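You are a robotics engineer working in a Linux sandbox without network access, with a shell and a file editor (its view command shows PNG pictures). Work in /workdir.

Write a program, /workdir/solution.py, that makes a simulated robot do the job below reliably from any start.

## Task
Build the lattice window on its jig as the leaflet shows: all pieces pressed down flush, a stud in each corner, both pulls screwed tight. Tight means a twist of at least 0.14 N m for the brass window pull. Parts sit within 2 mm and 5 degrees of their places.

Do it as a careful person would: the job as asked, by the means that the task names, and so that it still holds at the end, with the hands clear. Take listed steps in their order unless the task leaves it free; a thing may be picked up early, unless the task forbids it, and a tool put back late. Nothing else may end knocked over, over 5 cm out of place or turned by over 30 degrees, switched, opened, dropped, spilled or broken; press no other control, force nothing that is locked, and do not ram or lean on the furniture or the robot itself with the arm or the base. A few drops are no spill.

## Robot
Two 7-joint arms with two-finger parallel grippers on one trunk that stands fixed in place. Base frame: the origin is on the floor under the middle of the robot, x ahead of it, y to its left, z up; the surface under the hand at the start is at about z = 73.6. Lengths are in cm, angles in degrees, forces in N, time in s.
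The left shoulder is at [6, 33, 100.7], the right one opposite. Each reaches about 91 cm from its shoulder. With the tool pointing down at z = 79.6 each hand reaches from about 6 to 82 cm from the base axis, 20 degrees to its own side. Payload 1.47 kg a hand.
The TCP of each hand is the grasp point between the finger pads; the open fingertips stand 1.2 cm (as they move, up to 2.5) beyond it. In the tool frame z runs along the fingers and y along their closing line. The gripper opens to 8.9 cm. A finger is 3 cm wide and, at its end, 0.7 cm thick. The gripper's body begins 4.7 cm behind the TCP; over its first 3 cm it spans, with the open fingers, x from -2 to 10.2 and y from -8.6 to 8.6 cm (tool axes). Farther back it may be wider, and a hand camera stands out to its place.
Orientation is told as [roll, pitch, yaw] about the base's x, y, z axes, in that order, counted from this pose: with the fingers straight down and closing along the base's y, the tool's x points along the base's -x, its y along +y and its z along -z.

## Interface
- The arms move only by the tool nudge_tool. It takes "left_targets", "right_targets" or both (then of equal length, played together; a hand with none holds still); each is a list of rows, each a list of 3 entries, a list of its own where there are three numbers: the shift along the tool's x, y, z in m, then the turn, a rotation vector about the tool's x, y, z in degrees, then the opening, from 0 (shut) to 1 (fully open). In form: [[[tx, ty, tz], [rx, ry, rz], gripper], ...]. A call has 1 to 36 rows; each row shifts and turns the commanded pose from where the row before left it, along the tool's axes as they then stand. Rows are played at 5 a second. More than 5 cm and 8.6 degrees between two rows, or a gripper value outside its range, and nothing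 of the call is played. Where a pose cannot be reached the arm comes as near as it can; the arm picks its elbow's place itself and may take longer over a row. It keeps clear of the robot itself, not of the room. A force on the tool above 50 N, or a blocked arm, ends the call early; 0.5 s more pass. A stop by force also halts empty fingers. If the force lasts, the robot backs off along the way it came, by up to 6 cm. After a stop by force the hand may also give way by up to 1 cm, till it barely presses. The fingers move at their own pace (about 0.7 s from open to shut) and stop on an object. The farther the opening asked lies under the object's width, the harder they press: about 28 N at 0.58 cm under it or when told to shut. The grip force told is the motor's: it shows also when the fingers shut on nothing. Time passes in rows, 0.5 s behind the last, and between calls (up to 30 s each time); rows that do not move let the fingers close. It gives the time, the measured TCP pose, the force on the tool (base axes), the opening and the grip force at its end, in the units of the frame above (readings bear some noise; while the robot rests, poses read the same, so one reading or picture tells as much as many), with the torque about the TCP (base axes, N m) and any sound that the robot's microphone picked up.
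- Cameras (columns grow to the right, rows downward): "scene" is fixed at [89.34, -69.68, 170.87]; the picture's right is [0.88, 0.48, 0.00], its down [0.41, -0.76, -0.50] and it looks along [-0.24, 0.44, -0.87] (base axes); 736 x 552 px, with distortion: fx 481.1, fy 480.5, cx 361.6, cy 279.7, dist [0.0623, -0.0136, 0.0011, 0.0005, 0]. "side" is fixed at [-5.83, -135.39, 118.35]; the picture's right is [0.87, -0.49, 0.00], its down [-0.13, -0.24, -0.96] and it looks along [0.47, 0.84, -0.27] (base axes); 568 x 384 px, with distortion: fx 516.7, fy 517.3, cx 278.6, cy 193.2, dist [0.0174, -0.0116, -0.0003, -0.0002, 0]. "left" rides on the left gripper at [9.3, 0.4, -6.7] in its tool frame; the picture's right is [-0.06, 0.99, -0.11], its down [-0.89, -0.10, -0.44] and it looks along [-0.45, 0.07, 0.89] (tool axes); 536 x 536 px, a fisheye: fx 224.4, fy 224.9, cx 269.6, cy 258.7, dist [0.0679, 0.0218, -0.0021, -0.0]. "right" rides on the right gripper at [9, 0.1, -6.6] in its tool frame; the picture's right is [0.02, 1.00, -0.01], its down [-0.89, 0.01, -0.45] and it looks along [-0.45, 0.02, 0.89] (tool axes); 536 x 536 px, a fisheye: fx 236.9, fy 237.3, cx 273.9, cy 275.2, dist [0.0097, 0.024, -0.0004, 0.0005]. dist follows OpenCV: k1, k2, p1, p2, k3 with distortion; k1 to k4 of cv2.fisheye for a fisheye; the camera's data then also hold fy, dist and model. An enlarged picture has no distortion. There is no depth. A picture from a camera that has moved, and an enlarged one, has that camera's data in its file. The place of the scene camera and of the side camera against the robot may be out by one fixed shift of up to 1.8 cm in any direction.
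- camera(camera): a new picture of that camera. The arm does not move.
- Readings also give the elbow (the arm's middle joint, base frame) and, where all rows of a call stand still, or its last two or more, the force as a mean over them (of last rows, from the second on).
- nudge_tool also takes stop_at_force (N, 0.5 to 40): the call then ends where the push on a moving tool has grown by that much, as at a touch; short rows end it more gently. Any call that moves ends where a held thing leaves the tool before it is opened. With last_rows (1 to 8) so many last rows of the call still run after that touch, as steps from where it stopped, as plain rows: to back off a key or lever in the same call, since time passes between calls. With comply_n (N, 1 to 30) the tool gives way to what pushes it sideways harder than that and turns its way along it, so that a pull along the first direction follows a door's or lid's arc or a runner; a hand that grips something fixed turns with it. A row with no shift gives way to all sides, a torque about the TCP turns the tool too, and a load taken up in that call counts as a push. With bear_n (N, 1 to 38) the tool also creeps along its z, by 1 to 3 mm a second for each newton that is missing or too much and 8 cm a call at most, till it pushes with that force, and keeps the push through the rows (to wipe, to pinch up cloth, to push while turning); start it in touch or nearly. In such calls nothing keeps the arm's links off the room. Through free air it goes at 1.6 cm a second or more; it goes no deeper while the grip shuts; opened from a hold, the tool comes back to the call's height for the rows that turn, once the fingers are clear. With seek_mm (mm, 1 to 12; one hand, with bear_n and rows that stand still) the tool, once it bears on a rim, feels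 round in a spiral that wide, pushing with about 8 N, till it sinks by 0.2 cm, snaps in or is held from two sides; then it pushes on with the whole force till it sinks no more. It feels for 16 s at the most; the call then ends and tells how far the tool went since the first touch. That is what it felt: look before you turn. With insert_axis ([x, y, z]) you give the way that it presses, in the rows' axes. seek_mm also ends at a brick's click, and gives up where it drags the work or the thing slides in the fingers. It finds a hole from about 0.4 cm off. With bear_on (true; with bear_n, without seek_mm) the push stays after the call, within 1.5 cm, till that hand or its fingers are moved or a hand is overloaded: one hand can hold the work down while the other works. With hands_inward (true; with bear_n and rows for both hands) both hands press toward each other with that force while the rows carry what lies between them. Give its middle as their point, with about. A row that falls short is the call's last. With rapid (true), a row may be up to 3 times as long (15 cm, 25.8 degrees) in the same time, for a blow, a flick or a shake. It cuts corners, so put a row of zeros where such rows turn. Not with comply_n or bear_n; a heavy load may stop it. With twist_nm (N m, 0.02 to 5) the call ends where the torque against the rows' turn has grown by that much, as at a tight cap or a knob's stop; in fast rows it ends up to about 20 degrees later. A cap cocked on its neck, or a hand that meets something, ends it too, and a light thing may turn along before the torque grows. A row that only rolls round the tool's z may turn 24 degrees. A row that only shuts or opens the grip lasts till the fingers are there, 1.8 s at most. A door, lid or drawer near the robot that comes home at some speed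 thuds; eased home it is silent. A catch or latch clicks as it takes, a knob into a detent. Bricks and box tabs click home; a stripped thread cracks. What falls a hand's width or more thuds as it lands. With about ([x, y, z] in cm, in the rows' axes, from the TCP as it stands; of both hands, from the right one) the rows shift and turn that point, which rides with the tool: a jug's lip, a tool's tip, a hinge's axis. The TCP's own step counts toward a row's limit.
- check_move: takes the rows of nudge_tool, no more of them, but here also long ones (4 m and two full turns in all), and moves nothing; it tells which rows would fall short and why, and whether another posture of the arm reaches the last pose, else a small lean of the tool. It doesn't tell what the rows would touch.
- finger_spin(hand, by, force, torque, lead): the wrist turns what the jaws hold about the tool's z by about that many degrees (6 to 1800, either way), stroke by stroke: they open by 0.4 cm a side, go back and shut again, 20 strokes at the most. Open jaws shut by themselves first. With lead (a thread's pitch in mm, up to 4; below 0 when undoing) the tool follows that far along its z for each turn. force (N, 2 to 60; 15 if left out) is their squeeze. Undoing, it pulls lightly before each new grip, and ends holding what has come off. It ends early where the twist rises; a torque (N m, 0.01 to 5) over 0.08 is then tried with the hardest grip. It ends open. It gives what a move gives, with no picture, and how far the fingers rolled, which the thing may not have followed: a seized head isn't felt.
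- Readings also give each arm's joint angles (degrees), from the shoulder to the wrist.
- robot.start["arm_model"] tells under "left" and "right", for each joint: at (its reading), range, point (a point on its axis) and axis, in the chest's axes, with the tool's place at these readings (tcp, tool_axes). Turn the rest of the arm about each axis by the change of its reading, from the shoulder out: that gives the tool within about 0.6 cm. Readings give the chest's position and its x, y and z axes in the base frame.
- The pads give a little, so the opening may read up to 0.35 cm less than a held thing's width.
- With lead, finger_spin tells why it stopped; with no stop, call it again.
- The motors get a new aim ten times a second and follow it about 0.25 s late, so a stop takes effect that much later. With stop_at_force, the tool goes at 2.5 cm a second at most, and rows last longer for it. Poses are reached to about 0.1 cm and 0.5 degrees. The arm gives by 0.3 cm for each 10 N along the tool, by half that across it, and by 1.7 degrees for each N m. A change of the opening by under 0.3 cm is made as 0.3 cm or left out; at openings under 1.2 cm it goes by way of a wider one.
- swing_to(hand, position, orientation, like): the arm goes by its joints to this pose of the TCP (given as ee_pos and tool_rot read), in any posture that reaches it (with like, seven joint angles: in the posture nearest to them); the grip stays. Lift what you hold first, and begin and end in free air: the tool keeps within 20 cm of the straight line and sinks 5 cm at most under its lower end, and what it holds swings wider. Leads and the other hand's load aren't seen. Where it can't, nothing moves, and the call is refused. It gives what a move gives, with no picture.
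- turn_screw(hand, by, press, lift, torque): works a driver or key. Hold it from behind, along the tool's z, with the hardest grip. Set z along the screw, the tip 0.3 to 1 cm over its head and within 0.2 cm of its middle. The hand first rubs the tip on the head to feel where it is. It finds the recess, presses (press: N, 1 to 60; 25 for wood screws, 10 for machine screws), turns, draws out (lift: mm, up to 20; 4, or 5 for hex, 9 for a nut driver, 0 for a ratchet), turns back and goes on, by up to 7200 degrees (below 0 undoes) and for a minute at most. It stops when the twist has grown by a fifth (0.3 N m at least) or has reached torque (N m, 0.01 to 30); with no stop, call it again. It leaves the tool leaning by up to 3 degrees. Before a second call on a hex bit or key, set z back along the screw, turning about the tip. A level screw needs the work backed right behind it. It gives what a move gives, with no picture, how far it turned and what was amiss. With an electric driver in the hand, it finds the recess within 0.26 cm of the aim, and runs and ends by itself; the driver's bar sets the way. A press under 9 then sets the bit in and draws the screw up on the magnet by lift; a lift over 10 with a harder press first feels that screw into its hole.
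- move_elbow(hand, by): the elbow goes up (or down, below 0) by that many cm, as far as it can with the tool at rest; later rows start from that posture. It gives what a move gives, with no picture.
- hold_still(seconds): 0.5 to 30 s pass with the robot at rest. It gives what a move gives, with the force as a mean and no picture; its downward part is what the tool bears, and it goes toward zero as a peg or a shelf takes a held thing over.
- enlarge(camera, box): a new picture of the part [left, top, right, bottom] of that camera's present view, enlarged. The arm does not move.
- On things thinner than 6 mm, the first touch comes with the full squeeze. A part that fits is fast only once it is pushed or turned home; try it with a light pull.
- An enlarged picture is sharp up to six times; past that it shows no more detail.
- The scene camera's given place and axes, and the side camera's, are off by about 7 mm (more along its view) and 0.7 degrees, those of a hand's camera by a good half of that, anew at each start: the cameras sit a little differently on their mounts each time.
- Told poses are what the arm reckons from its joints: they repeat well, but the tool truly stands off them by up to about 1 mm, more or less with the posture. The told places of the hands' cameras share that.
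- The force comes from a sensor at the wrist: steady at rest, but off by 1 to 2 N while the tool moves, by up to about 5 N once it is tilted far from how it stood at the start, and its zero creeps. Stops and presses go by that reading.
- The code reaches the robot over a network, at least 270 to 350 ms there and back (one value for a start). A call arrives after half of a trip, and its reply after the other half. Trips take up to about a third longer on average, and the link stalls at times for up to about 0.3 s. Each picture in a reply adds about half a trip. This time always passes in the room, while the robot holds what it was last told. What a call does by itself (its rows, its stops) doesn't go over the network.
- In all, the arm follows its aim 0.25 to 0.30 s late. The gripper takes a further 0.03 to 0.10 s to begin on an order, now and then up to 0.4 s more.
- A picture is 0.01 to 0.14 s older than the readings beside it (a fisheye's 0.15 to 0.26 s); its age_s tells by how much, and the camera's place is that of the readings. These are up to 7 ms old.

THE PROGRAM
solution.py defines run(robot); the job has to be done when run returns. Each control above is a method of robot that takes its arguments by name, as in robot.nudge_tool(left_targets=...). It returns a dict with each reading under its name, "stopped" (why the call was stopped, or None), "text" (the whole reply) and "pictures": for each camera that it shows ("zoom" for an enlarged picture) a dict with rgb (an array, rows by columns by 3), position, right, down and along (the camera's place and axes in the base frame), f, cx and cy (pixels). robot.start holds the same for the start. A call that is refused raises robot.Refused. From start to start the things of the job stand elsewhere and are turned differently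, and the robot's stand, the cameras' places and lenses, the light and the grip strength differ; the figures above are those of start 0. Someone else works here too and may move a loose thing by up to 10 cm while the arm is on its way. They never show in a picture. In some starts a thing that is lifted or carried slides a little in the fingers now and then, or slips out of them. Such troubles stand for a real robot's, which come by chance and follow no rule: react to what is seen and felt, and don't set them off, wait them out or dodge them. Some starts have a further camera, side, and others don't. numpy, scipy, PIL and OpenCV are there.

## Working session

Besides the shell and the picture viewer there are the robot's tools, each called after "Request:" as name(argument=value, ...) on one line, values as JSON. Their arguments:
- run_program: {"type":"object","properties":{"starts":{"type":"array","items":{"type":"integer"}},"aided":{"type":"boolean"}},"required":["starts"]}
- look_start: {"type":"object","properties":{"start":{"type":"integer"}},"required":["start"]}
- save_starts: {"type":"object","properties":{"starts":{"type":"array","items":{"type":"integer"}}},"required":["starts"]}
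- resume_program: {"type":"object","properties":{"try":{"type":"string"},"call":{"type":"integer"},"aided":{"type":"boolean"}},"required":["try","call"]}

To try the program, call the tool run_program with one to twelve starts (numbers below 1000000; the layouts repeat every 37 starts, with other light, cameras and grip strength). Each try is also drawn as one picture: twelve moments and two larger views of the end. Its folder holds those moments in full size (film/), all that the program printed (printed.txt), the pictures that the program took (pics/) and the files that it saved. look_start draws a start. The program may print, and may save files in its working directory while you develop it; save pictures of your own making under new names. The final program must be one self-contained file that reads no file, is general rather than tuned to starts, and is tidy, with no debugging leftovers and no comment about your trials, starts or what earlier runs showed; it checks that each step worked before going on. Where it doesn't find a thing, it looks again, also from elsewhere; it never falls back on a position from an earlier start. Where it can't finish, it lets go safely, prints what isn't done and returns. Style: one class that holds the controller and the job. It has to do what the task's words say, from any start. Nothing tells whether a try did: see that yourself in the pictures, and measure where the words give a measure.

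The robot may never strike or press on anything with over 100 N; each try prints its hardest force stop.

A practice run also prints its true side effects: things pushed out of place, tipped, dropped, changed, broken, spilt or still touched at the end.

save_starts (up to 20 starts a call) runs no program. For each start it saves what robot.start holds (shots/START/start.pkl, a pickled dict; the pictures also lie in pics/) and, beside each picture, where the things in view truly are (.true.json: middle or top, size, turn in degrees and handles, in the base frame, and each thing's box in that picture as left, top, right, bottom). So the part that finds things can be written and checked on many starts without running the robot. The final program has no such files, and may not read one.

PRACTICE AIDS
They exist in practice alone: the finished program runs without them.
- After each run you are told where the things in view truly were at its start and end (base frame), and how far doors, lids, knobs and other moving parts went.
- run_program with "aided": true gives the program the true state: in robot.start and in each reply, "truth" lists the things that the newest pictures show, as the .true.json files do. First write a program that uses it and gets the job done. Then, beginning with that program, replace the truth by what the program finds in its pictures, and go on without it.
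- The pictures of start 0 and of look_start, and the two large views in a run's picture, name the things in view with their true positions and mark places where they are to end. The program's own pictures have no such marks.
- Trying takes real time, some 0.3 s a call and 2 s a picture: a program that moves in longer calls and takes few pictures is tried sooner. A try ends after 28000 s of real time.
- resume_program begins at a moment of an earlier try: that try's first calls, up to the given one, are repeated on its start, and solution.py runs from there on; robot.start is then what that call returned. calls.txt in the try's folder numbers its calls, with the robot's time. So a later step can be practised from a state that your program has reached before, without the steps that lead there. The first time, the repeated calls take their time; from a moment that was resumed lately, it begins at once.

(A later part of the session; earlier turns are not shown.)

```bash
cd /workdir && cat src/f_control.py
```

```text
# ---------------------------------------------------------------- the robot and its job

class WindowBuilder:
    """Drives the two arms and builds the window."""

    def __init__(self, robot):
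        self.robot = robot
        self.reading = robot.start
        self.aim = {hand: self.tool(hand) for hand in HANDS}
        self.opening = {hand: FULL_OPENING for hand in HANDS}
        self.lens = {hand: make_view(robot.camera(camera=hand)["pictures"][hand]) for hand in HANDS}
        self.mount = {hand: inverse(self.tool(hand)) @ self.lens[hand].told for hand in HANDS}
        self.mount_error = {hand: np.eye(4) for hand in HANDS}
        self.table = 73.6
        self.jig = None
        self.jig_for = {}
        self.leaflet = None
        self.things = []
        self.active = None
        self.setbacks = 0
        self.chance = np.random.default_rng(0)

    # ------------------------------------------------------------ moving

    def tool(self, hand):
        """The measured pose of a hand's tool."""
        pose = shift(*self.reading[hand + "_ee_pos"])
        angles = self.reading[hand + "_tool_rot"]
        pose[:3, :3] = Rotation.from_euler("xyz", angles, degrees=True).as_matrix()
        return pose @ DOWN

    def force(self, hand):
        return np.array(self.reading[hand + "_contact_force"])

    def shoulder(self, hand):
        joint = self.robot.start["arm_model"][hand]["point"][0]
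        return np.add(self.robot.start["chest position"], joint)

    def bearing(self, hand, pose):
        """The direction from the shoulder to the wrist."""
        return heading(apply(pose, [0, 0, -24.7]) - self.shoulder(hand))

    def rows(self, hand, poses):
        steps = [inverse(a) @ b for a, b in zip([self.aim[hand]] + poses, poses)]
        opening = float(np.clip(self.opening[hand] / FULL_OPENING, 0, 1))
        return [[(step[:3, 3] / 100).tolist(), turn_of(step).tolist(), opening] for step in steps]

    def play(self, hand, poses, **options):
        """Moves through poses, one a row. Gives why the robot stopped early, or None."""
        for first in range(0, len(poses), 36):
            start, part = self.aim[hand], poses[first:first + 36]
            targets = {hand + "_targets": self.rows(hand, part)}
            self.reading = self.robot.nudge_tool(**targets, **options)
            self.aim[hand], stopped = part[-1], self.reading["stopped"]
            log("  SOUND", self.reading["sound"]) if self.reading.get("sound") else None
            if "bear_n" in options:
                self.aim[hand] = self.tool(hand)
            elif stopped:
                self.aim[hand] = self.nearest_on_path(hand, [start] + part)
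            elif not self.arrived(hand):
                self.aim[hand], stopped = self.tool(hand), "the pose is out of reach"
            if stopped:
                log("  STOP", stopped[:90], self.tool(hand)[:3, 3] - self.table * Z, (part[-1] - self.tool(hand))[:3, 3]) if "asked" not in stopped and "seek_mm" not in options else None
                return stopped
        return None

    def nearest_on_path(self, hand, poses):
        """Where the aim lies after a stop: on the rows' line, as far as the tool got."""
        tool = self.tool(hand)
        path = [poses[0]] + [pose for a, b in zip(poses, poses[1:]) for pose in blend(a, b, 20)]
        gaps = [norm((pose - tool)[:3] * [5, 5, 5, 1]) for pose in path]
        return path[int(np.argmin(gaps))] if min(gaps) < 0.4 else tool

    def line(self, hand, goal, step=2.0, rest=0, **options):
        """A straight move, so many cm a row, then so many rows at rest."""
        change = inverse(self.aim[hand]) @ goal
        count = max(norm(change[:3, 3]) / step, norm(turn_of(change)) / min(8, 4 * step), 1)
        poses = blend(self.aim[hand], goal, int(np.ceil(count)))
        return self.play(hand, poses + [goal] * rest, **options)

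    def arc(self, hand, start, goal, step):
        """Poses from start to goal that turn the wrist the way its last joint allows."""
        leans = [turn_between(-Z, pose[:3, 2]) for pose in (start, goal)]
        yaws = [heading(-(turn(-lean) @ pose)[:3, 0]) for lean, pose in zip(leans, (start, goal))]
        twists = [HANDS[hand] * self.reading[hand + "_joint angles"][6], 0]
        for index, pose in enumerate((start, goal)):
            near = self.bearing(hand, pose) + 180 + twists[index]
            yaws[index] = near + wrap(yaws[index] - near)
        ends = [np.r_[pose[:3, 3], lean, yaw] for pose, lean, yaw in zip((start, goal), leans, yaws)]
        change = ends[1] - ends[0]
        count = max(norm(change[:3]) / step, (norm(change[3:6]) + abs(change[6])) / 8, 1)
        return [shift(*at[:3]) @ turn(at[3:6]) @ turn(at[6] * Z) @ DOWN
                for at in np.linspace(*ends, int(np.ceil(count)) + 1)[1:]]

    def headroom(self, pose, points):
        """How far points of a tool stay from the leaflet and from the table's far edge, up to 3 cm."""
        if self.leaflet is None:
            return np.full(2, 3.0)
        points = apply(pose, points)
        x, y, z = apply(inverse(self.leaflet), points).T
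        gaps = np.maximum(0.53 * z - 0.85 * x, np.maximum(np.abs(y) - 22.5, z - 29))
        return np.minimum([gaps.min(), self.jig[0, 3] + 36 - points[:, 0].max()], 3)

    def travel(self, hand, goal, clearance=9.0, step=3.5, load=()):
        """Rises over the table, draws back as far as the leaflet demands, crosses over and sinks."""
        ends = self.aim[hand], goal
        over = [raised(pose, max(0, self.table + clearance - pose[2, 3])) for pose in ends]
        points = np.vstack([hand_points(FULL_OPENING), *load])
        enough = np.minimum(*[self.headroom(pose, points) for pose in over]) - 0.3
        for limit in max(pose[0, 3] for pose in ends) - np.arange(0, 25, 3):
            back = [shift(min(0, max(limit, 42) - pose[0, 3]), 0, 0) @ pose for pose in over]
            crossing = (spaced(over[0], back[0], step) + self.arc(hand, *back, step)
                        + spaced(back[1], over[1], step))
            if all((self.headroom(pose, points) > enough).all() for pose in crossing):
                break
        log("  DETOUR", limit - max(pose[0, 3] for pose in ends), enough, np.min([self.headroom(pose, points) for pose in crossing], 0)) if limit < max(pose[0, 3] for pose in ends) else None
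        path = spaced(ends[0], over[0], 2) + crossing + spaced(over[1], goal, 2)
        return self.play(hand, path + [goal] * 2) or self.realign(hand)

    def realign(self, hand):
        """In free air, moves the tool back onto its aim if stops have let the two drift apart."""
        if self.arrived(hand, 0.25):
            return None
        log("  realign", (self.tool(hand) - self.aim[hand])[:3, 3])
        goal, self.aim[hand] = self.aim[hand], self.tool(hand)
        return self.play(hand, [goal] * 3)

    def arrived(self, hand, distance=1.0, angle=4.0):
        error = inverse(self.aim[hand]) @ self.tool(hand)
        return norm(error[:3, 3]) < distance and norm(turn_of(error)) < angle

    def settle(self, hand, goal):
        """Comes down onto a pose by a clear step, since the arm ignores very small ones."""
        for _ in range(3):
            stopped = self.line(hand, raised(goal, 0.35), 1.0) or self.play(hand, [goal] * 3)
            if stopped:
                return stopped
            if self.arrived(hand, 0.075, 0.45):
                break
            self.aim[hand] = blend(goal, self.tool(hand), 5)[3]
        return None

    def grip(self, hand, opening):
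        """Moves the fingers and gives the opening that they reach."""
        self.opening[hand] = opening
        self.play(hand, [self.aim[hand]] * 2)
        return self.reading[hand + "_width"]

    def swing(self, hand, goal):
        """Goes by the joints, into the posture with the elbow up."""
        angles = Rotation.from_matrix((goal @ DOWN)[:3, :3]).as_euler("xyz", degrees=True)
        like = [-HANDS[hand] * self.bearing(hand, goal), 0, 0, 110, 0, 70, 0]
        try:
            self.reading = self.robot.swing_to(hand=hand, position=goal[:3, 3].tolist(),
                                               orientation=angles.tolist(), like=like)
        except self.robot.Refused:
            log("swing refused")
            return self.travel(hand, goal)
        self.aim[hand] = self.tool(hand)
        return self.reading["stopped"]

    def park(self, hand):
        """Takes a hand out of the way, high in front of its own shoulder."""
        home = tool_pose([40, 38 * HANDS[hand], 103], 180)
        self.travel(hand, home, clearance=16, step=4.5)
        joints = self.reading[hand + "_joint angles"]
        if max(abs(joints[2]), abs(joints[4])) > 30:
            self.swing(hand, home)

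    def use(self, hand):
        """One hand works at a time; the other one waits parked."""
        if self.active not in (None, hand):
            self.park(self.active)
        self.active = hand
        self.place_jig(self.jig_for.get(hand, self.jig))

    def place_jig(self, jig):
        self.jig = jig
        for thing in self.things:
            if thing.place is not None:
                thing.pose = jig @ thing.place

    # ------------------------------------------------------------ looking

    def look(self, hand, at=None, half=160):
        """A view from a hand's camera: all of it, or enlarged around a point."""
        lens = self.lens[hand]
        size = lens.clear.shape[0]
        if at is None:
            view = make_view(self.robot.camera(camera=hand)["pictures"][hand])
            rows, columns = np.indices(view.clear.shape)
            view.clear = np.hypot(columns - view.lens["cx"], rows - view.lens["cy"]) < 0.485 * size
        else:
            camera = self.tool(hand) @ self.mount[hand] @ self.mount_error[hand]
            half = int(np.clip(half, 45, 175))
            u, v = np.clip(project(lens, at, camera), half, size - half).astype(int).tolist()
            reply = self.robot.enlarge(camera=hand, box=[u - half, v - half, u + half, v + half])
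            view = make_view(reply["pictures"]["zoom"])
        view.tool = view.told @ inverse(self.mount[hand])
        view.pose = view.told @ self.mount_error[hand]
        fingers = silhouette(view, hand_solids(self.reading[hand + "_width"]), view.tool)
        view.clear &= ~grown(fingers, int(2 + 0.012 * view.lens["f"]))
        keep(self, view)
        return view

    def look_down(self, hand, x, y, height=29.0, half=160, at=None):
        """A view from straight above a point, or from as near to that as the arm reaches."""
        self.use(hand)
        self.opening[hand] = FULL_OPENING
        at = [x + 5, y, self.table] if at is None else at
        goal = tool_pose([x - 5.3, y, self.table + height - 9.8], 180, 25)
        for _ in range(50):
            if self.stretch(hand, goal) > 61 or self.headroom(goal, hand_points(FULL_OPENING)).min() < 2.5:
                goal[:2, 3] += 0.02 * (self.shoulder(hand) - goal[:3, 3])[:2]
        while self.stretch(hand, goal) < 19 or goal[0, 3] < 30:
            goal[0, 3] += 1
        self.travel(hand, goal, step=4.5)
        return self.look(hand, None if half is None else at, half)

    def stretch(self, hand, pose):
        """The distance from the shoulder to the wrist joint; the arm spans 64.7 at most."""
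        x, y, z = apply(inverse(pose), self.shoulder(hand))
        return np.hypot(np.hypot(x, y) - 7.6, z + 24.7)

    def locate_jig(self):
        """Finds the jig, and calibrates each hand's camera on it."""
        for hand, x, y in (("right", 62, -5), ("left", 62, 20), ("right", 62, -30), ("left", 50, 0)):
            view = self.look_down(hand, x, y, 31, None)
            jig, share = find_jig(view, self.table + BOARD)
            log("jig", jig[:3, 3], heading(jig[:3, 0]), share)
            if share > 0.6:
                self.jig = shift(*jig[:3, 3]) @ turn(heading(jig[:3, 0]) * Z)
                self.table = self.jig[2, 3] - BOARD
                if all(self.calibrate_hand(side) for side in HANDS):
                    return True
        return False

    def calibrate_hand(self, hand):
        """Views the guides from three sides and feels for the height of the board."""
        x, y, z = self.jig[:3, 3]
        x = min(x, 67)
        views = [self.look_down(hand, x, y, 26, None)]
        for twist in (-80, 80):
            spot = [x - 4, y + 4 * HANDS[hand], z + 13]
            yaw = self.bearing(hand, tool_pose(spot, 0)) + 180 + twist
            self.travel(hand, tool_pose(spot, yaw))
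            views.append(self.look(hand))
        self.jig, _, share = calibrate(views, self.jig, 1.0)
        if share < 0.6:
            return False
        grid = apply(self.jig, plan_grid((-12, 12), (-10, 10), 0, 0.25))
        empty = sample(views[0].masks["warm"], project(views[0], grid + 1.5 * Z)) < 0.5
        room = np.minimum(ndimage.distance_transform_edt(np.pad(empty, 1))[1:-1, 1:-1] * 0.25, 6)
        worth = room - 0.05 * norm(grid - self.shoulder(hand), axis=2)
        worth[norm(grid[..., :2] - self.shoulder(hand)[:2], axis=2) > 70] -= 10
        spot = grid[np.unravel_index(worth.argmax(), worth.shape)]
        self.opening[hand] = 1.2
        self.travel(hand, tool_pose(spot + 4.5 * Z, 180))
        if not self.line(hand, tool_pose(spot + 0.5 * Z, 180), 0.2, stop_at_force=3):
            return False
        log("touch", self.jig[2, 3], self.tool(hand)[2, 3] - tip_depth(1.2))
        self.jig[2, 3] = self.tool(hand)[2, 3] - tip_depth(1.2)
        self.table = self.jig[2, 3] - BOARD
        self.line(hand, raised(self.aim[hand], 7))
        self.opening[hand] = FULL_OPENING
        self.jig, self.mount_error[hand], share = calibrate(views, self.jig, 0.01)
        log("calibrated", hand, self.jig[:3, 3], heading(self.jig[:3, 0]), self.mount_error[hand][:3, 3], turn_of(self.mount_error[hand]), share)
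        self.jig_for[hand] = self.jig
        return share > 0.6

    def survey_views(self, stray):
        """Overlapping views from above of the whole table, from spots that stray by so much."""
        x, y = self.jig[:2, 3] + self.chance.uniform(-stray, stray, 2)
        spots = {"left": [(4, 5), (-17, 8), (-17, 32), (4, 24), (2, 44)],
                 "right": [(4, -12), (-17, -12), (-17, -36), (4, -30), (0, -50)]}
        return [self.look_down(hand, x + dx, y + dy)
                for hand in sorted(HANDS, key=lambda hand: hand != self.active)
                for dx, dy in spots[hand]]

    def survey(self):
        """Finds every loose thing anew, with a second look from other spots if one is missing."""
        for stray in (min(2 * self.setbacks, 5), 6):
            self.search(self.survey_views(stray))
            if not any(self.missing(shape) for shape in (RACK, *PIECES, STUD, PULL)):
                return

    def search(self, views):
        """Finds the loose things in views of the whole table."""
        x, y = self.jig[:2, 3]
        area = (min(x - 30, 34), x + 38), (y - 78, y + 75)
        leaflet = find_leaflet(views, self.jig)
        if leaflet is not None:
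            self.leaflet = leaflet
            for view in views:
                view.clear &= ~silhouette(view, LEAFLET, leaflet)
        before = [thing for thing in self.things if thing.place is None]
        self.things = [thing for thing in self.things if thing.place is not None]
        for height, level in ((0, True), (0.4, False), (1.7, False), (3, False)):
            wanted = [shape for shape in (RACK, *PIECES) for _ in range(self.missing(shape))]
            self.things += find_wooden(views, wanted, self.things, *area, self.table + height, level)
        for thing in self.loose(*PIECES) if self.setbacks else ():
            if not any(other.shape is thing.shape and unmoved(thing, other) for other in before):
                self.inspect_piece(thing)
        for shape in (PULL, STUD):
            guesses = turned_guesses(views, shape, self.things, *area, self.table)
            self.confirm(shape, guesses, [thing for thing in before if thing.shape is shape])
        log("survey missing", [(s.name, self.missing(s)) for s in [RACK] + [s for s, _ in STEPS] if self.missing(s)], "views", views[0].index)

    def nearer_hand(self, point):
        return min(HANDS, key=lambda hand: norm(point - self.shoulder(hand)) - 5 * (hand == self.active))

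    def inspect_piece(self, thing):
        """Finds which way up a piece lies that has moved, from above and from both sides."""
        shape, middle, along = thing.shape, apply(thing.pose, HEIGHT / 2 * Z), thing.pose[:3, 0]
        hand, others = self.nearer_hand(middle), self.others(thing)
        views = [self.look_down(hand, *(middle + side * np.cross(Z, along))[:2], 20, 150, middle)
                 for side in (-15, 0, 15)]
        flat = shift(*middle[:2], self.table) @ turn(heading(along) * Z)
        level = [fit_wooden(views, shape, rolled(shape, flat, quarters), others) for quarters in range(4)]
        askew = [fit_wooden(views, shape, shift(*middle) @ turn(angle * along) @ shift(*-middle) @ thing.pose,
                            others, level=False) for angle in range(0, 360, 45)]
        thing.pose, _ = max(level + [(pose, score - 0.12) for pose, score in askew], key=lambda fit: fit[1])
        log("inspect piece", shape.name, middle, np.array([f[1] for f in level + askew]), "->", quarters_of(thing.pose), thing.pose[2, :3], "view", views[0].index)

    def confirm(self, shape, guesses, before):
        """Keeps the studs or pulls that are seen where they were, and looks closely for the rest."""
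        for thing in before:
            if any(score > 0.3 and norm((head - head_of(thing)) * [1, 1, 0.2]) < 0.6 for score, head in guesses):
                self.things.append(thing)
        guesses = sorted(guesses + [(0.4, head_of(thing)) for thing in before], key=lambda guess: -guess[0])
        for _, head in guesses[:self.missing(shape) + 2 * len(before) + 2 + 2 * self.setbacks]:
            thing = Record(shape=shape, pose=axis_pose(shape, head, Z), place=None)
            if self.missing(shape) and self.plausible(thing, 2.5) and self.inspect(thing):
                self.things.append(thing)

    def plausible(self, thing, leeway):
        """Whether a stud or pull rests on something, and is not one that is already known."""
        points = corners_of(thing.shape, thing.pose)
        resting = min(points[:, 2].min() - self.table, gap_to(self.obstacles(thing), points)) < leeway
        return resting and all(norm((head_of(other) - head_of(thing))[:2]) > 0.7 * thing.shape.width
                               for other in self.others(thing) if other.shape is thing.shape)

    def inspect(self, thing):
        """Finds just how a stud or pull lies, from three close views; tells whether it is there."""
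        shape, head = thing.shape, head_of(thing)
        hand = self.nearer_hand(head)
        views = [self.look_down(hand, head[0] + dx, head[1] + dy, 18.5, 60, head)
                 for dx, dy in ((-8, -8), (4, 0), (-8, 8))]
        thing.pose, score = fit_turned(views, shape, head, self.others(thing), self.table)
        log("inspect", shape.name, head_of(thing) - self.table * Z, thing.pose[:3, 2], score, "views", views[0].index)
        lowest = corners_of(shape, thing.pose)[:, 2].min()
        for floor in (self.table, self.jig[2, 3]):
            if abs(floor - lowest) < 0.25:
                thing.pose = raised(thing.pose, floor - lowest)
        return score > 0.7 - 0.01 * self.setbacks and self.plausible(thing, 0.8)
```

```bash
cd /workdir && cat src/g_pieces.py
```

```text
    # ------------------------------------------------------------ planning

    def obstacles(self, *ignored):
        things = [thing for thing in self.things if all(thing is not other for other in ignored)]
        return np.array(jig_prisms(self.jig) + [part for thing in things for part in prisms_of(thing)])

    def others(self, thing):
        return [other for other in self.things if other is not thing]

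    def loose(self, *shapes):
        return [thing for shape in shapes for thing in self.things
                if thing.shape is shape and thing.place is None]

    def free(self, shape):
        """The places that still wait for a shape."""
        return [place for kind, places in STEPS if kind is shape for place in places
                if all(thing.place is not place for thing in self.things)]

    def missing(self, shape):
        return (1 if shape is RACK else len(self.free(shape))) - len(self.loose(shape))

    def on_jig(self, thing):
        points = corners_of(thing.shape, inverse(self.jig) @ thing.pose)
        return ((np.abs(points[:, :2]) < [12.2, 16.2]).all(1) & (points[:, 2] > 0)).mean() > 0.25

    def perched(self, thing):
        """Whether a piece lies on something other than the table."""
        return apply(thing.pose, HEIGHT / 2 * Z)[2] > self.table + 1.5

    def strain(self, hand, pose):
        """A cost that grows near the limits of the arm, and is infinite beyond them."""
        stretch = self.stretch(hand, pose)
        if not 17 < stretch < 64:
            return np.inf
        shoulder = apply(inverse(pose), self.shoulder(hand))
        twist, bend = abs(heading(-shoulder)), np.degrees(np.arccos(-shoulder[2] / norm(shoulder)))
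        if twist > 150 or bend < 25 or self.headroom(pose, hand_points(4.0))[0] < 1:
            return np.inf
        return 0.25 * max(0, stretch - 61.5) ** 2 + 0.03 * max(0, twist - 110) + 0.15 * max(0, 38 - bend)

    def best_opening(self, pose, width, obstacles, spares=(1.6, 1.1, 0.7, 0.45)):
        """The opening that leaves the fingers the most play at a grasp, and that play."""
        options = []
        for spare in spares:
            opening = round(width + spare, 2)
            points = apply(pose, hand_points(opening))
            floor = points[:, 2].min() - self.table + 0.15
            options.append((min(gap_to(obstacles, points), spare / 2, floor, 0.5), opening))
            if options[-1][0] >= min(spare / 2, 0.5):
                break
        return max(options)[::-1]

    def whim(self):
        """A random cost that makes the robot try other ways after setbacks."""
        return self.chance.uniform(0, max(self.setbacks - 1, 0))

    def piece_grasps(self, thing):
        """The ways in which either hand can take a piece as it lies."""
        shape, obstacles, grasps = thing.shape, self.obstacles(thing), []
        quarters = quarters_of(thing.pose)
        lying = inverse(rolled(shape, np.eye(4), quarters))
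        width, height = (HEIGHT, shape.width) if quarters % 2 else (shape.width, HEIGHT)
        depths = (1.35, 0.95, 0.65) if shape.length > 25 else (1.05, 0.65)
        for along, yaw, pitch in itertools.product(shape.teeth, (0, 180), (0, 10, 19, 28)):
            pose = thing.pose @ lying @ bar_grasp(along, yaw, pitch, 1.0, height)
            strains = {hand: self.strain(hand, pose) for hand in HANDS}
            for depth in depths if min(strains.values()) < np.inf else ():
                hold = lying @ bar_grasp(along, yaw, pitch, depth, height)
                opening, play = self.best_opening(thing.pose @ hold, width, obstacles)
                cost = (0.12 * abs(along) + 0.04 * pitch + 2.5 * (depths[0] - depth)
                        + 40 * max(0, 0.45 - play) ** 2 + self.sight_cost(shape, hold) + self.whim())
                grasps += [Record(hand=hand, hold=hold, width=width, opening=opening, cost=cost + strain, note=(along, yaw, pitch, depth, round(play, 2)))
                           for hand, strain in strains.items() if play > 0.04 and strain < np.inf]
                if play >= 0.45:
                    break
        grasps.sort(key=lambda grasp: grasp.cost)
        return self.relays(shape, grasps, quarters) if quarters else grasps

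    def relays(self, shape, grasps, quarters):
        """The ways to take a rolled piece the right way up, in the air, from the hand that lifts it."""
        relays, points = [], hand_points(5.0)[::2]
        for first, along, yaw, pitch in itertools.product(grasps[:16], shape.teeth, (0, 180), (0, 10, 22)):
            hand, hold = "left" if first.hand == "right" else "right", bar_grasp(along, yaw, pitch, 1.05)
            if abs(along - apply(first.hold, 2 * Z)[0]) > 19:
                continue
            if cdist(apply(hold, points), apply(first.hold, points)).min() < 5:
                continue
            meetings = []
            for spin, side in itertools.product((0, -25, 25, 180, 155, 205), (1, -1)):
                meeting = (shift(48, 0, self.table + 19) @ turn(spin * Z)
                           @ turn(side * (90 if quarters == 2 else 45) * X)
                           @ shift(-(along + first.hold[0, 3]) / 2, 0, 0))
                poses = {first.hand: meeting @ first.hold, hand: meeting @ hold}
                if all(pose[1, 2] * HANDS[name] < -0.4 and pose[2, 2] < 0.1 for name, pose in poses.items()):
                    meetings.append((sum(self.strain(*item) for item in poses.items()), meeting))
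            strain, meeting = min(meetings, key=operator.itemgetter(0), default=(np.inf, None))
            if strain < np.inf:
                cost = first.cost + strain + 0.12 * abs(along) + 0.04 * pitch + self.sight_cost(shape, hold)
                relays.append(Record(hand=hand, hold=hold, width=shape.width, cost=cost,
                                     first=first, meeting=meeting))
        return sorted(relays, key=lambda relay: relay.cost)

    def sight_cost(self, shape, hold):
        """A cost for holding a short piece such that the camera can't well see its end."""
        return 0.06 * max(0, self.end_view("right", shape, hold) - 15) * (shape.length < 25)

    def piece_plan(self, shape, grasps, place):
        """The best of the grasps to set a piece into a place, tipped if the place is far off."""
        best = Record(cost=np.inf)
        for grasp in grasps:
            if grasp.cost >= best.cost:
                break
            for end in (place, place @ turn(180 * Z)):
                for lean in (0, 7, 13, 19, 25, 30) if shape.length > 25 else (0,):
                    target = tipped(shape, end, lean * np.sign(end[0, 1]))
                    pose = self.jig @ target @ grasp.hold
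                    cost = grasp.cost + 0.13 * lean + self.strain(grasp.hand, raised(pose, 1))
                    if cost < best.cost:
                        best = Record(cost=cost, grasp=grasp, place=place, target=target, lean=lean)
        return best

    def next_piece(self, shape):
        """Shares the free places out among the loose pieces, and gives the easiest move.

        A piece that lies on something comes first. One that no hand can both lift
        and place is laid on top of the lattice, for the other hand to fetch.
        """
        things, places = self.loose(shape), self.free(shape)
        grasps = [self.piece_grasps(thing) for thing in things]
        plans = [[self.piece_plan(shape, ways, place) for place in places] for ways in grasps]
        costs = np.array([[min(plan.cost, 30) + 0.0005 * norm(thing.pose - self.jig @ place) ** 2
                           - 40 * self.perched(thing) + 100 * (not ways)
                           for plan, place in zip(row, places)]
                          for row, thing, ways in zip(plans, things, grasps)])
        row, column = min(zip(*linear_sum_assignment(costs)), key=lambda pair: costs[pair])
        plan = plans[row][column]
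        if plan.cost > 12 and shape.length < 25 and not self.on_jig(things[row]):
            stage = min((shift(0, y, HEIGHT) for y in LONG_TEETH[1:-1]),
                        key=lambda stage: abs((self.jig @ stage)[1, 3]))
            detour = self.piece_plan(shape, grasps[row], stage)
            if detour.cost + 8 < plan.cost:
                plan, detour.place = detour, None
        return things[row], plan

    # ------------------------------------------------------------ the wooden pieces

    def sight_loose(self, hand, thing):
        """Looks at a thing from just above it; gives its pose, or None if it isn't there."""
        shape, others = thing.shape, self.others(thing)
        if shape.turned:
            view = self.look(hand, head_of(thing), 90)
            image = evidence(view, shape, others)
            pose, score = track_turned(view, image, shape, thing.pose)
            sharp = score > (0.55 if norm(pose - thing.pose) < 0.2 else 0.8)
            inside = silhouette(view, shape.solids, thing.pose)
            filled = (image[inside] > -0.5).sum() > (0.85 - 0.04 * self.setbacks) * inside.sum()
        else:
            view = self.look(hand)
            pose, score = fit_wooden([view], shape, thing.pose, others)
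            sharp = score > 0.6
            filled = self.setbacks and fill_of([view], shape, thing.pose) > 0.98 - 0.03 * self.setbacks
        log("  seen", (pose - thing.pose)[:3, 3], turn_of(inverse(thing.pose) @ pose), score, filled) if score < 0.85 or norm((pose - thing.pose)[:3, 3]) > 0.2 else None
        return pose if sharp else thing.pose if filled else None

    def end_view(self, hand, shape, hold):
        """How far off the vertical a hand's camera sees the nearer end of a held piece."""
        camera = (hold @ self.mount[hand])[:3, 3]
        return min(angle_between(camera - [end * shape.length / 2, 0, HEIGHT], Z) for end in (1, -1))

    def take(self, thing, grasp):
        """Comes down on a thing with two looks on the way, grips it and lifts it."""
        hand = grasp.hand
        log("take", thing.shape.name, hand, grasp.note, grasp.opening)
        self.use(hand)
        self.opening[hand] = grasp.opening
        stopped = self.travel(hand, backed(thing.pose @ grasp.hold, 6.5))
        seen = None if stopped else self.sight_loose(hand, thing)
        if seen is None:
            return False
        thing.pose, pose = seen, seen @ grasp.hold
        if self.settle(hand, backed(pose, 2.2)) or self.sight_loose(hand, thing) is None:
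            return False
        stopped = self.line(hand, pose, 0.4, rest=1, stop_at_force=5)
        held = False
        if not stopped or norm((self.tool(hand) - pose)[:3, 3]) < 0.25:
            self.grip(hand, 0.0)
            held = self.holds(grasp)
            if not held:
                self.grip(hand, max(self.reading[hand + "_width"] + 0.5, grasp.opening))
        log("  closed", (stopped or "")[:60], self.reading[hand + "_width"], (self.tool(hand) - pose)[:3, 3])
        lifts = [backed(self.aim[hand], rise) for rise in (0.3, 0.8, 1.5, 2.5, 3.7, 5)]
        return not self.play(hand, lifts) and held

    def hand_over(self, thing, relay):
        """Passes a held piece to the other hand, which so holds it the right way up."""
        giver, hand, shape = relay.first.hand, relay.hand, thing.shape
        hold = self.sight_held_piece(giver, self.look(giver), thing, relay.first.hold)
        goal = relay.meeting @ relay.hold
        self.opening[hand] = shape.width + 2.5
        if (self.travel(giver, relay.meeting @ hold, clearance=17, load=corners_of(shape, inverse(hold)))
                or self.travel(hand, goal @ shift(0, 0, -9), clearance=17)
                or self.line(hand, goal, 0.5, rest=1, stop_at_force=8)
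                or abs(self.grip(hand, 0.0) - shape.width) > 0.4):
            giver, hand = hand, giver
        log("  handed", hand, self.reading["stopped"], [self.reading[h + k] for h in HANDS for k in ("_width", "_contact_force")])
        self.grip(giver, 5.0)
        self.line(giver, self.aim[giver] @ shift(0, 0, -9))
        self.active = giver
        self.use(hand)
        return hand == relay.hand

    def add_piece(self, shape):
        """Moves one loose piece of a shape on towards its place; tells whether that worked."""
        thing, plan = self.next_piece(shape)
        log("plan", shape.name, plan.cost, *((plan.target[:3, 3], plan.lean) if plan.cost < np.inf else ()))
        if plan.cost == np.inf:
            self.drag(thing)
            return self.forget(thing)
        if quarters_of(thing.pose):
            held = self.take(thing, plan.grasp.first) and self.hand_over(thing, plan.grasp)
        else:
            held = self.take(thing, plan.grasp)
        done = held and self.set_piece(thing, plan) and (plan.place is None or self.press_piece(thing))
        return done or self.forget(thing)

    def forget(self, thing):
        """Drops what is known of a thing after a failed move, and reports that failure."""
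        self.things = self.others(thing)
        return False

    def holds(self, grasp):
        return abs(self.reading[grasp.hand + "_width"] - grasp.width) < 0.45

    def sight_jig(self, view, hidden):
        """The jig's pose as this view shows it, from its guides and the pieces already on it."""
        built = [thing for thing in self.things if thing.place is not None]
        loose = [thing for thing in self.things if thing.place is None or thing.shape.turned]
        hidden = hidden | grown(covered(view, loose) | covered(view, loose, "dark"), 3)
        sights = [(view, GUIDES, hidden | grown(covered(view, built), 2))]
        solids = [apply(thing.place, solid) for thing in built if not thing.shape.turned
                  for solid in thing.shape.solids]
        if solids:
            sights.append((view, Record(solids=solids, material="warm", spacing=0.4), hidden))
        jig, share = fit_outlines(sights, self.jig, [0.2, 0.2, 0.02, 0.1, 0.1, 0.3], (0.35, 0.2, 0.12))
        log("  jig seen", (jig - self.jig)[:3, 3], turn_of(inverse(self.jig) @ jig), share)
        return jig if share > 0.45 else self.jig

    def sight_held_piece(self, hand, view, thing, hold):
        """How the hand truly holds a piece, which may have slid or swung in the fingers."""
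        shape = thing.shape
        sights = [(view, shape, grown(covered(view, self.others(thing)), 1))]
        guess = view.tool @ inverse(hold)
        pose, share = fit_outlines(sights, guess, [0.3, 0, 0, 0, 0, 0.5], (0.6, 0.3, 0.15))
        log("  in hand", (hold @ inverse(view.tool) @ pose)[:3, 3], turn_of(hold @ inverse(view.tool) @ pose), share)
        if share > 0.8:
            slid = abs((inverse(guess) @ pose)[0, 3])
            return inverse(pose) @ view.tool if slid > 0.012 * self.end_view(hand, shape, hold) else hold
        for slide, swing in itertools.product((0, -1, 1), (0, -5, 5, -11, 11)):
            guess = view.tool @ shift(slide, 0, 2) @ turn(swing * Y) @ shift(0, 0, -2) @ inverse(hold)
            fit = fit_outlines(sights, guess, [0.6, 0.05, 0.3, 0.5, 4, 0.5], (0.6, 0.4, 0.25, 0.12))
            pose, share = max((pose, share), fit, key=lambda fit: fit[1])
        log("  SLID", (hold @ inverse(view.tool) @ pose)[:3, 3], turn_of(hold @ inverse(view.tool) @ pose), share)
        return inverse(pose) @ view.tool if share > 0.8 else hold

    def set_piece(self, thing, plan):
        """Carries a held piece over its place, lines it up by sight, lowers it and lets go."""
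        hand, hold, shape = plan.grasp.hand, plan.grasp.hold, thing.shape
        long = shape.length > 25
        hover = 1.6 if long else 2.4
        over = raised(self.jig @ plan.target @ hold, hover + 2)
        if self.travel(hand, over, step=3.0, load=corners_of(shape, inverse(hold))):
            return False
        for attempt in range(3):
            if not self.holds(plan.grasp):
                return False
            view = self.look(hand)
            hold = self.sight_held_piece(hand, view, thing, plan.grasp.hold)
            thing.pose = view.tool @ inverse(hold)
            stray = self.chance.uniform(-0.1, 0.1, 2) * (attempt + self.setbacks > 1)
            goal = self.sight_jig(view, ~view.clear) @ shift(*stray, 0) @ plan.target @ hold
            self.settle(hand, raised(goal, hover))
            self.line(hand, raised(goal, -0.1), 0.2, stop_at_force=8 if long else 5)
            left = (self.tool(hand) - goal)[2, 3] if long else self.seek(hand, goal, 0.3)
            log("  lowered", "left", left, (self.tool(hand) - goal)[:2, 3], self.reading[hand + "_contact_force"], self.reading.get("sound"))
            if left < 0.6 or attempt == 2:
                break
            self.line(hand, raised(goal, hover + 1), 1.0, rest=2)
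        held = self.holds(plan.grasp)
        self.release(hand, shape.width + (1.5 if plan.lean else 0.9))
        if held:
            thing.place, thing.pose = plan.place, self.jig @ plan.target
            self.place_jig(self.jig)
        return held

    def seek(self, hand, goal, enough):
        """Bears down and feels round until a held part sinks in; gives the height left to the goal."""
        idle, down = self.force(hand), (-goal[2, :3]).tolist()
        for _ in range(3):
            if (self.tool(hand) - goal)[2, 3] > enough:
                before = (self.tool(hand) - goal)[:3, 3] # log
                if not self.play(hand, [self.aim[hand]] * 2, bear_n=8, seek_mm=5, insert_axis=down):
                    self.relax(hand, idle)
                log("  SOUGHT", before, (self.tool(hand) - goal)[:3, 3], (self.reading["stopped"] or "")[30:40], self.force(hand) - idle)
        return (self.tool(hand) - goal)[2, 3]

    def relax(self, hand, idle):
        """Gives way until the hand hardly pushes on anything."""
        for _ in range(5):
            push = self.force(hand) - idle
            if norm(push) > 2.5:
                self.play(hand, [shift(*push / max(norm(push) / 0.7, 18)) @ self.aim[hand]] * 2)
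                self.aim[hand] = self.tool(hand)

    def release(self, hand, opening, rise=3.0):
        self.grip(hand, opening)
        self.line(hand, backed(self.aim[hand], rise), 0.8)

    def fingertips_on(self, frame, points, obstacles, room):
        """The easiest hand, and its pose in a level frame, to set shut fingertips on one of the points."""
        options = [(np.inf, None, None)]
        for hand, point, yaw, pitch in itertools.product(HANDS, points, range(0, 360, 30), (0, 10, 20, 30, 38)):
            pose = tool_pose(point, yaw, pitch) @ shift(1.4 if pitch else 0, 0, -tip_depth(0))
            strain = self.strain(hand, frame @ pose)
            if strain < np.inf and gap_to(obstacles, apply(frame @ pose, hand_points(0.0))) > room:
                swing = norm(turn_of(inverse(self.aim[hand]) @ frame @ pose))
                cost = 0.04 * pitch + 0.01 * swing + 0.3 * norm(point[:2]) + 2 * (hand != self.active)
                options.append((strain + cost, hand, pose))
        return min(options, key=operator.itemgetter(0))[1:]

    def press(self, thing, point):
        """Presses shut fingertips on a point of a built-in part; gives how proud of it they stop."""
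        obstacles = np.array([part for part in self.obstacles(thing)
                              if part[7] > apply(thing.pose, point)[2] + 0.1] + jig_prisms(self.jig))
        hand, pose = self.fingertips_on(thing.pose, [point], obstacles, 0.4)
        if hand is None:
            return np.nan
        self.use(hand)
        pose = thing.pose @ pose
        self.opening[hand] = 0.0
        self.travel(hand, raised(pose, 1.8))
        for force in (12, 25):
            self.line(hand, raised(pose, -0.5 - force / 7), 0.35, stop_at_force=force)
            proud = apply(self.tool(hand), hand_points(0.0))[:, 2].min() - apply(thing.pose, point)[2]
            log("  press", hand, apply(thing.place, point), "pitch", angle_between(pose[:3, 2], -Z), "proud", proud, self.reading[hand + "_contact_force"], self.reading.get("sound")) if abs(proud) > 0.07 or thing.shape.turned else None
            if proud < 0.08:
                break
        self.line(hand, raised(self.aim[hand], 2), 1.0)
        return proud

    def drag(self, thing):
        """Slides a thing that no hand can grasp into the open, under shut fingertips."""
        shape, obstacles = thing.shape, self.obstacles(thing)
        corners = corners_of(shape, thing.pose)
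        middle = head_of(thing) if shape.turned else apply(thing.pose, HEIGHT / 2 * Z)
        along = thing.pose[:3, 2 if shape.turned else 0]
        frame = shift(*middle[:2], corners[:, 2].max()) @ turn(heading(along) * Z)

        def worth(move):
            gaps = [gap_to(obstacles, corners + share * move) for share in (0.25, 0.5, 0.75, 1)]
            remote = norm((middle + move - self.jig[:3, 3] + 5 * X) * [1, 0.5, 0])
            tips_over = shape.width < 1.5 and norm(np.cross(along, move)) > 0.3 * norm(move)
            return (min(gaps[-1], 1.5) + 5 * min(0, *gaps) - 0.7 * tips_over
                    - 0.1 * (0.5 * norm(move) + remote + self.whim()))

        move = max((distance * (frame @ turn(yaw * Z))[:3, 0]
                    for distance in (1.5, 2.5, 4, 5.5) for yaw in np.arange(0, 360, 7.5)), key=worth)
        points = box((0,) if shape.turned else shape.teeth, (0, -0.4, 0.4), (0,))
        hand, pose = self.fingertips_on(frame, points, obstacles, 0.15)
        log("DRAG", shape.name, middle, move, hand)
        if hand is None:
            return
        self.use(hand)
        self.opening[hand] = 0.0
        self.travel(hand, raised(frame @ pose, 1.5))
        self.line(hand, raised(frame @ pose, -1.5), 0.2, stop_at_force=3)
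        self.line(hand, shift(*move) @ self.aim[hand], 0.15, rest=1, bear_n=3)
        log("  dragged", self.reading[hand + "_contact_force"], (self.tool(hand) - frame @ pose)[:3, 3])
        self.line(hand, raised(self.aim[hand], 2), 0.4)

    def press_piece(self, thing):
        """Presses a piece down near both ends; tells whether it is flush there."""
        ends = [[sign * (thing.shape.length / 2 - 3.5), 0, HEIGHT] for sign in (1, -1)]
        return any(not (np.abs([self.press(thing, end) for end in ends]) > FLUSH).any() for _ in range(2))
```

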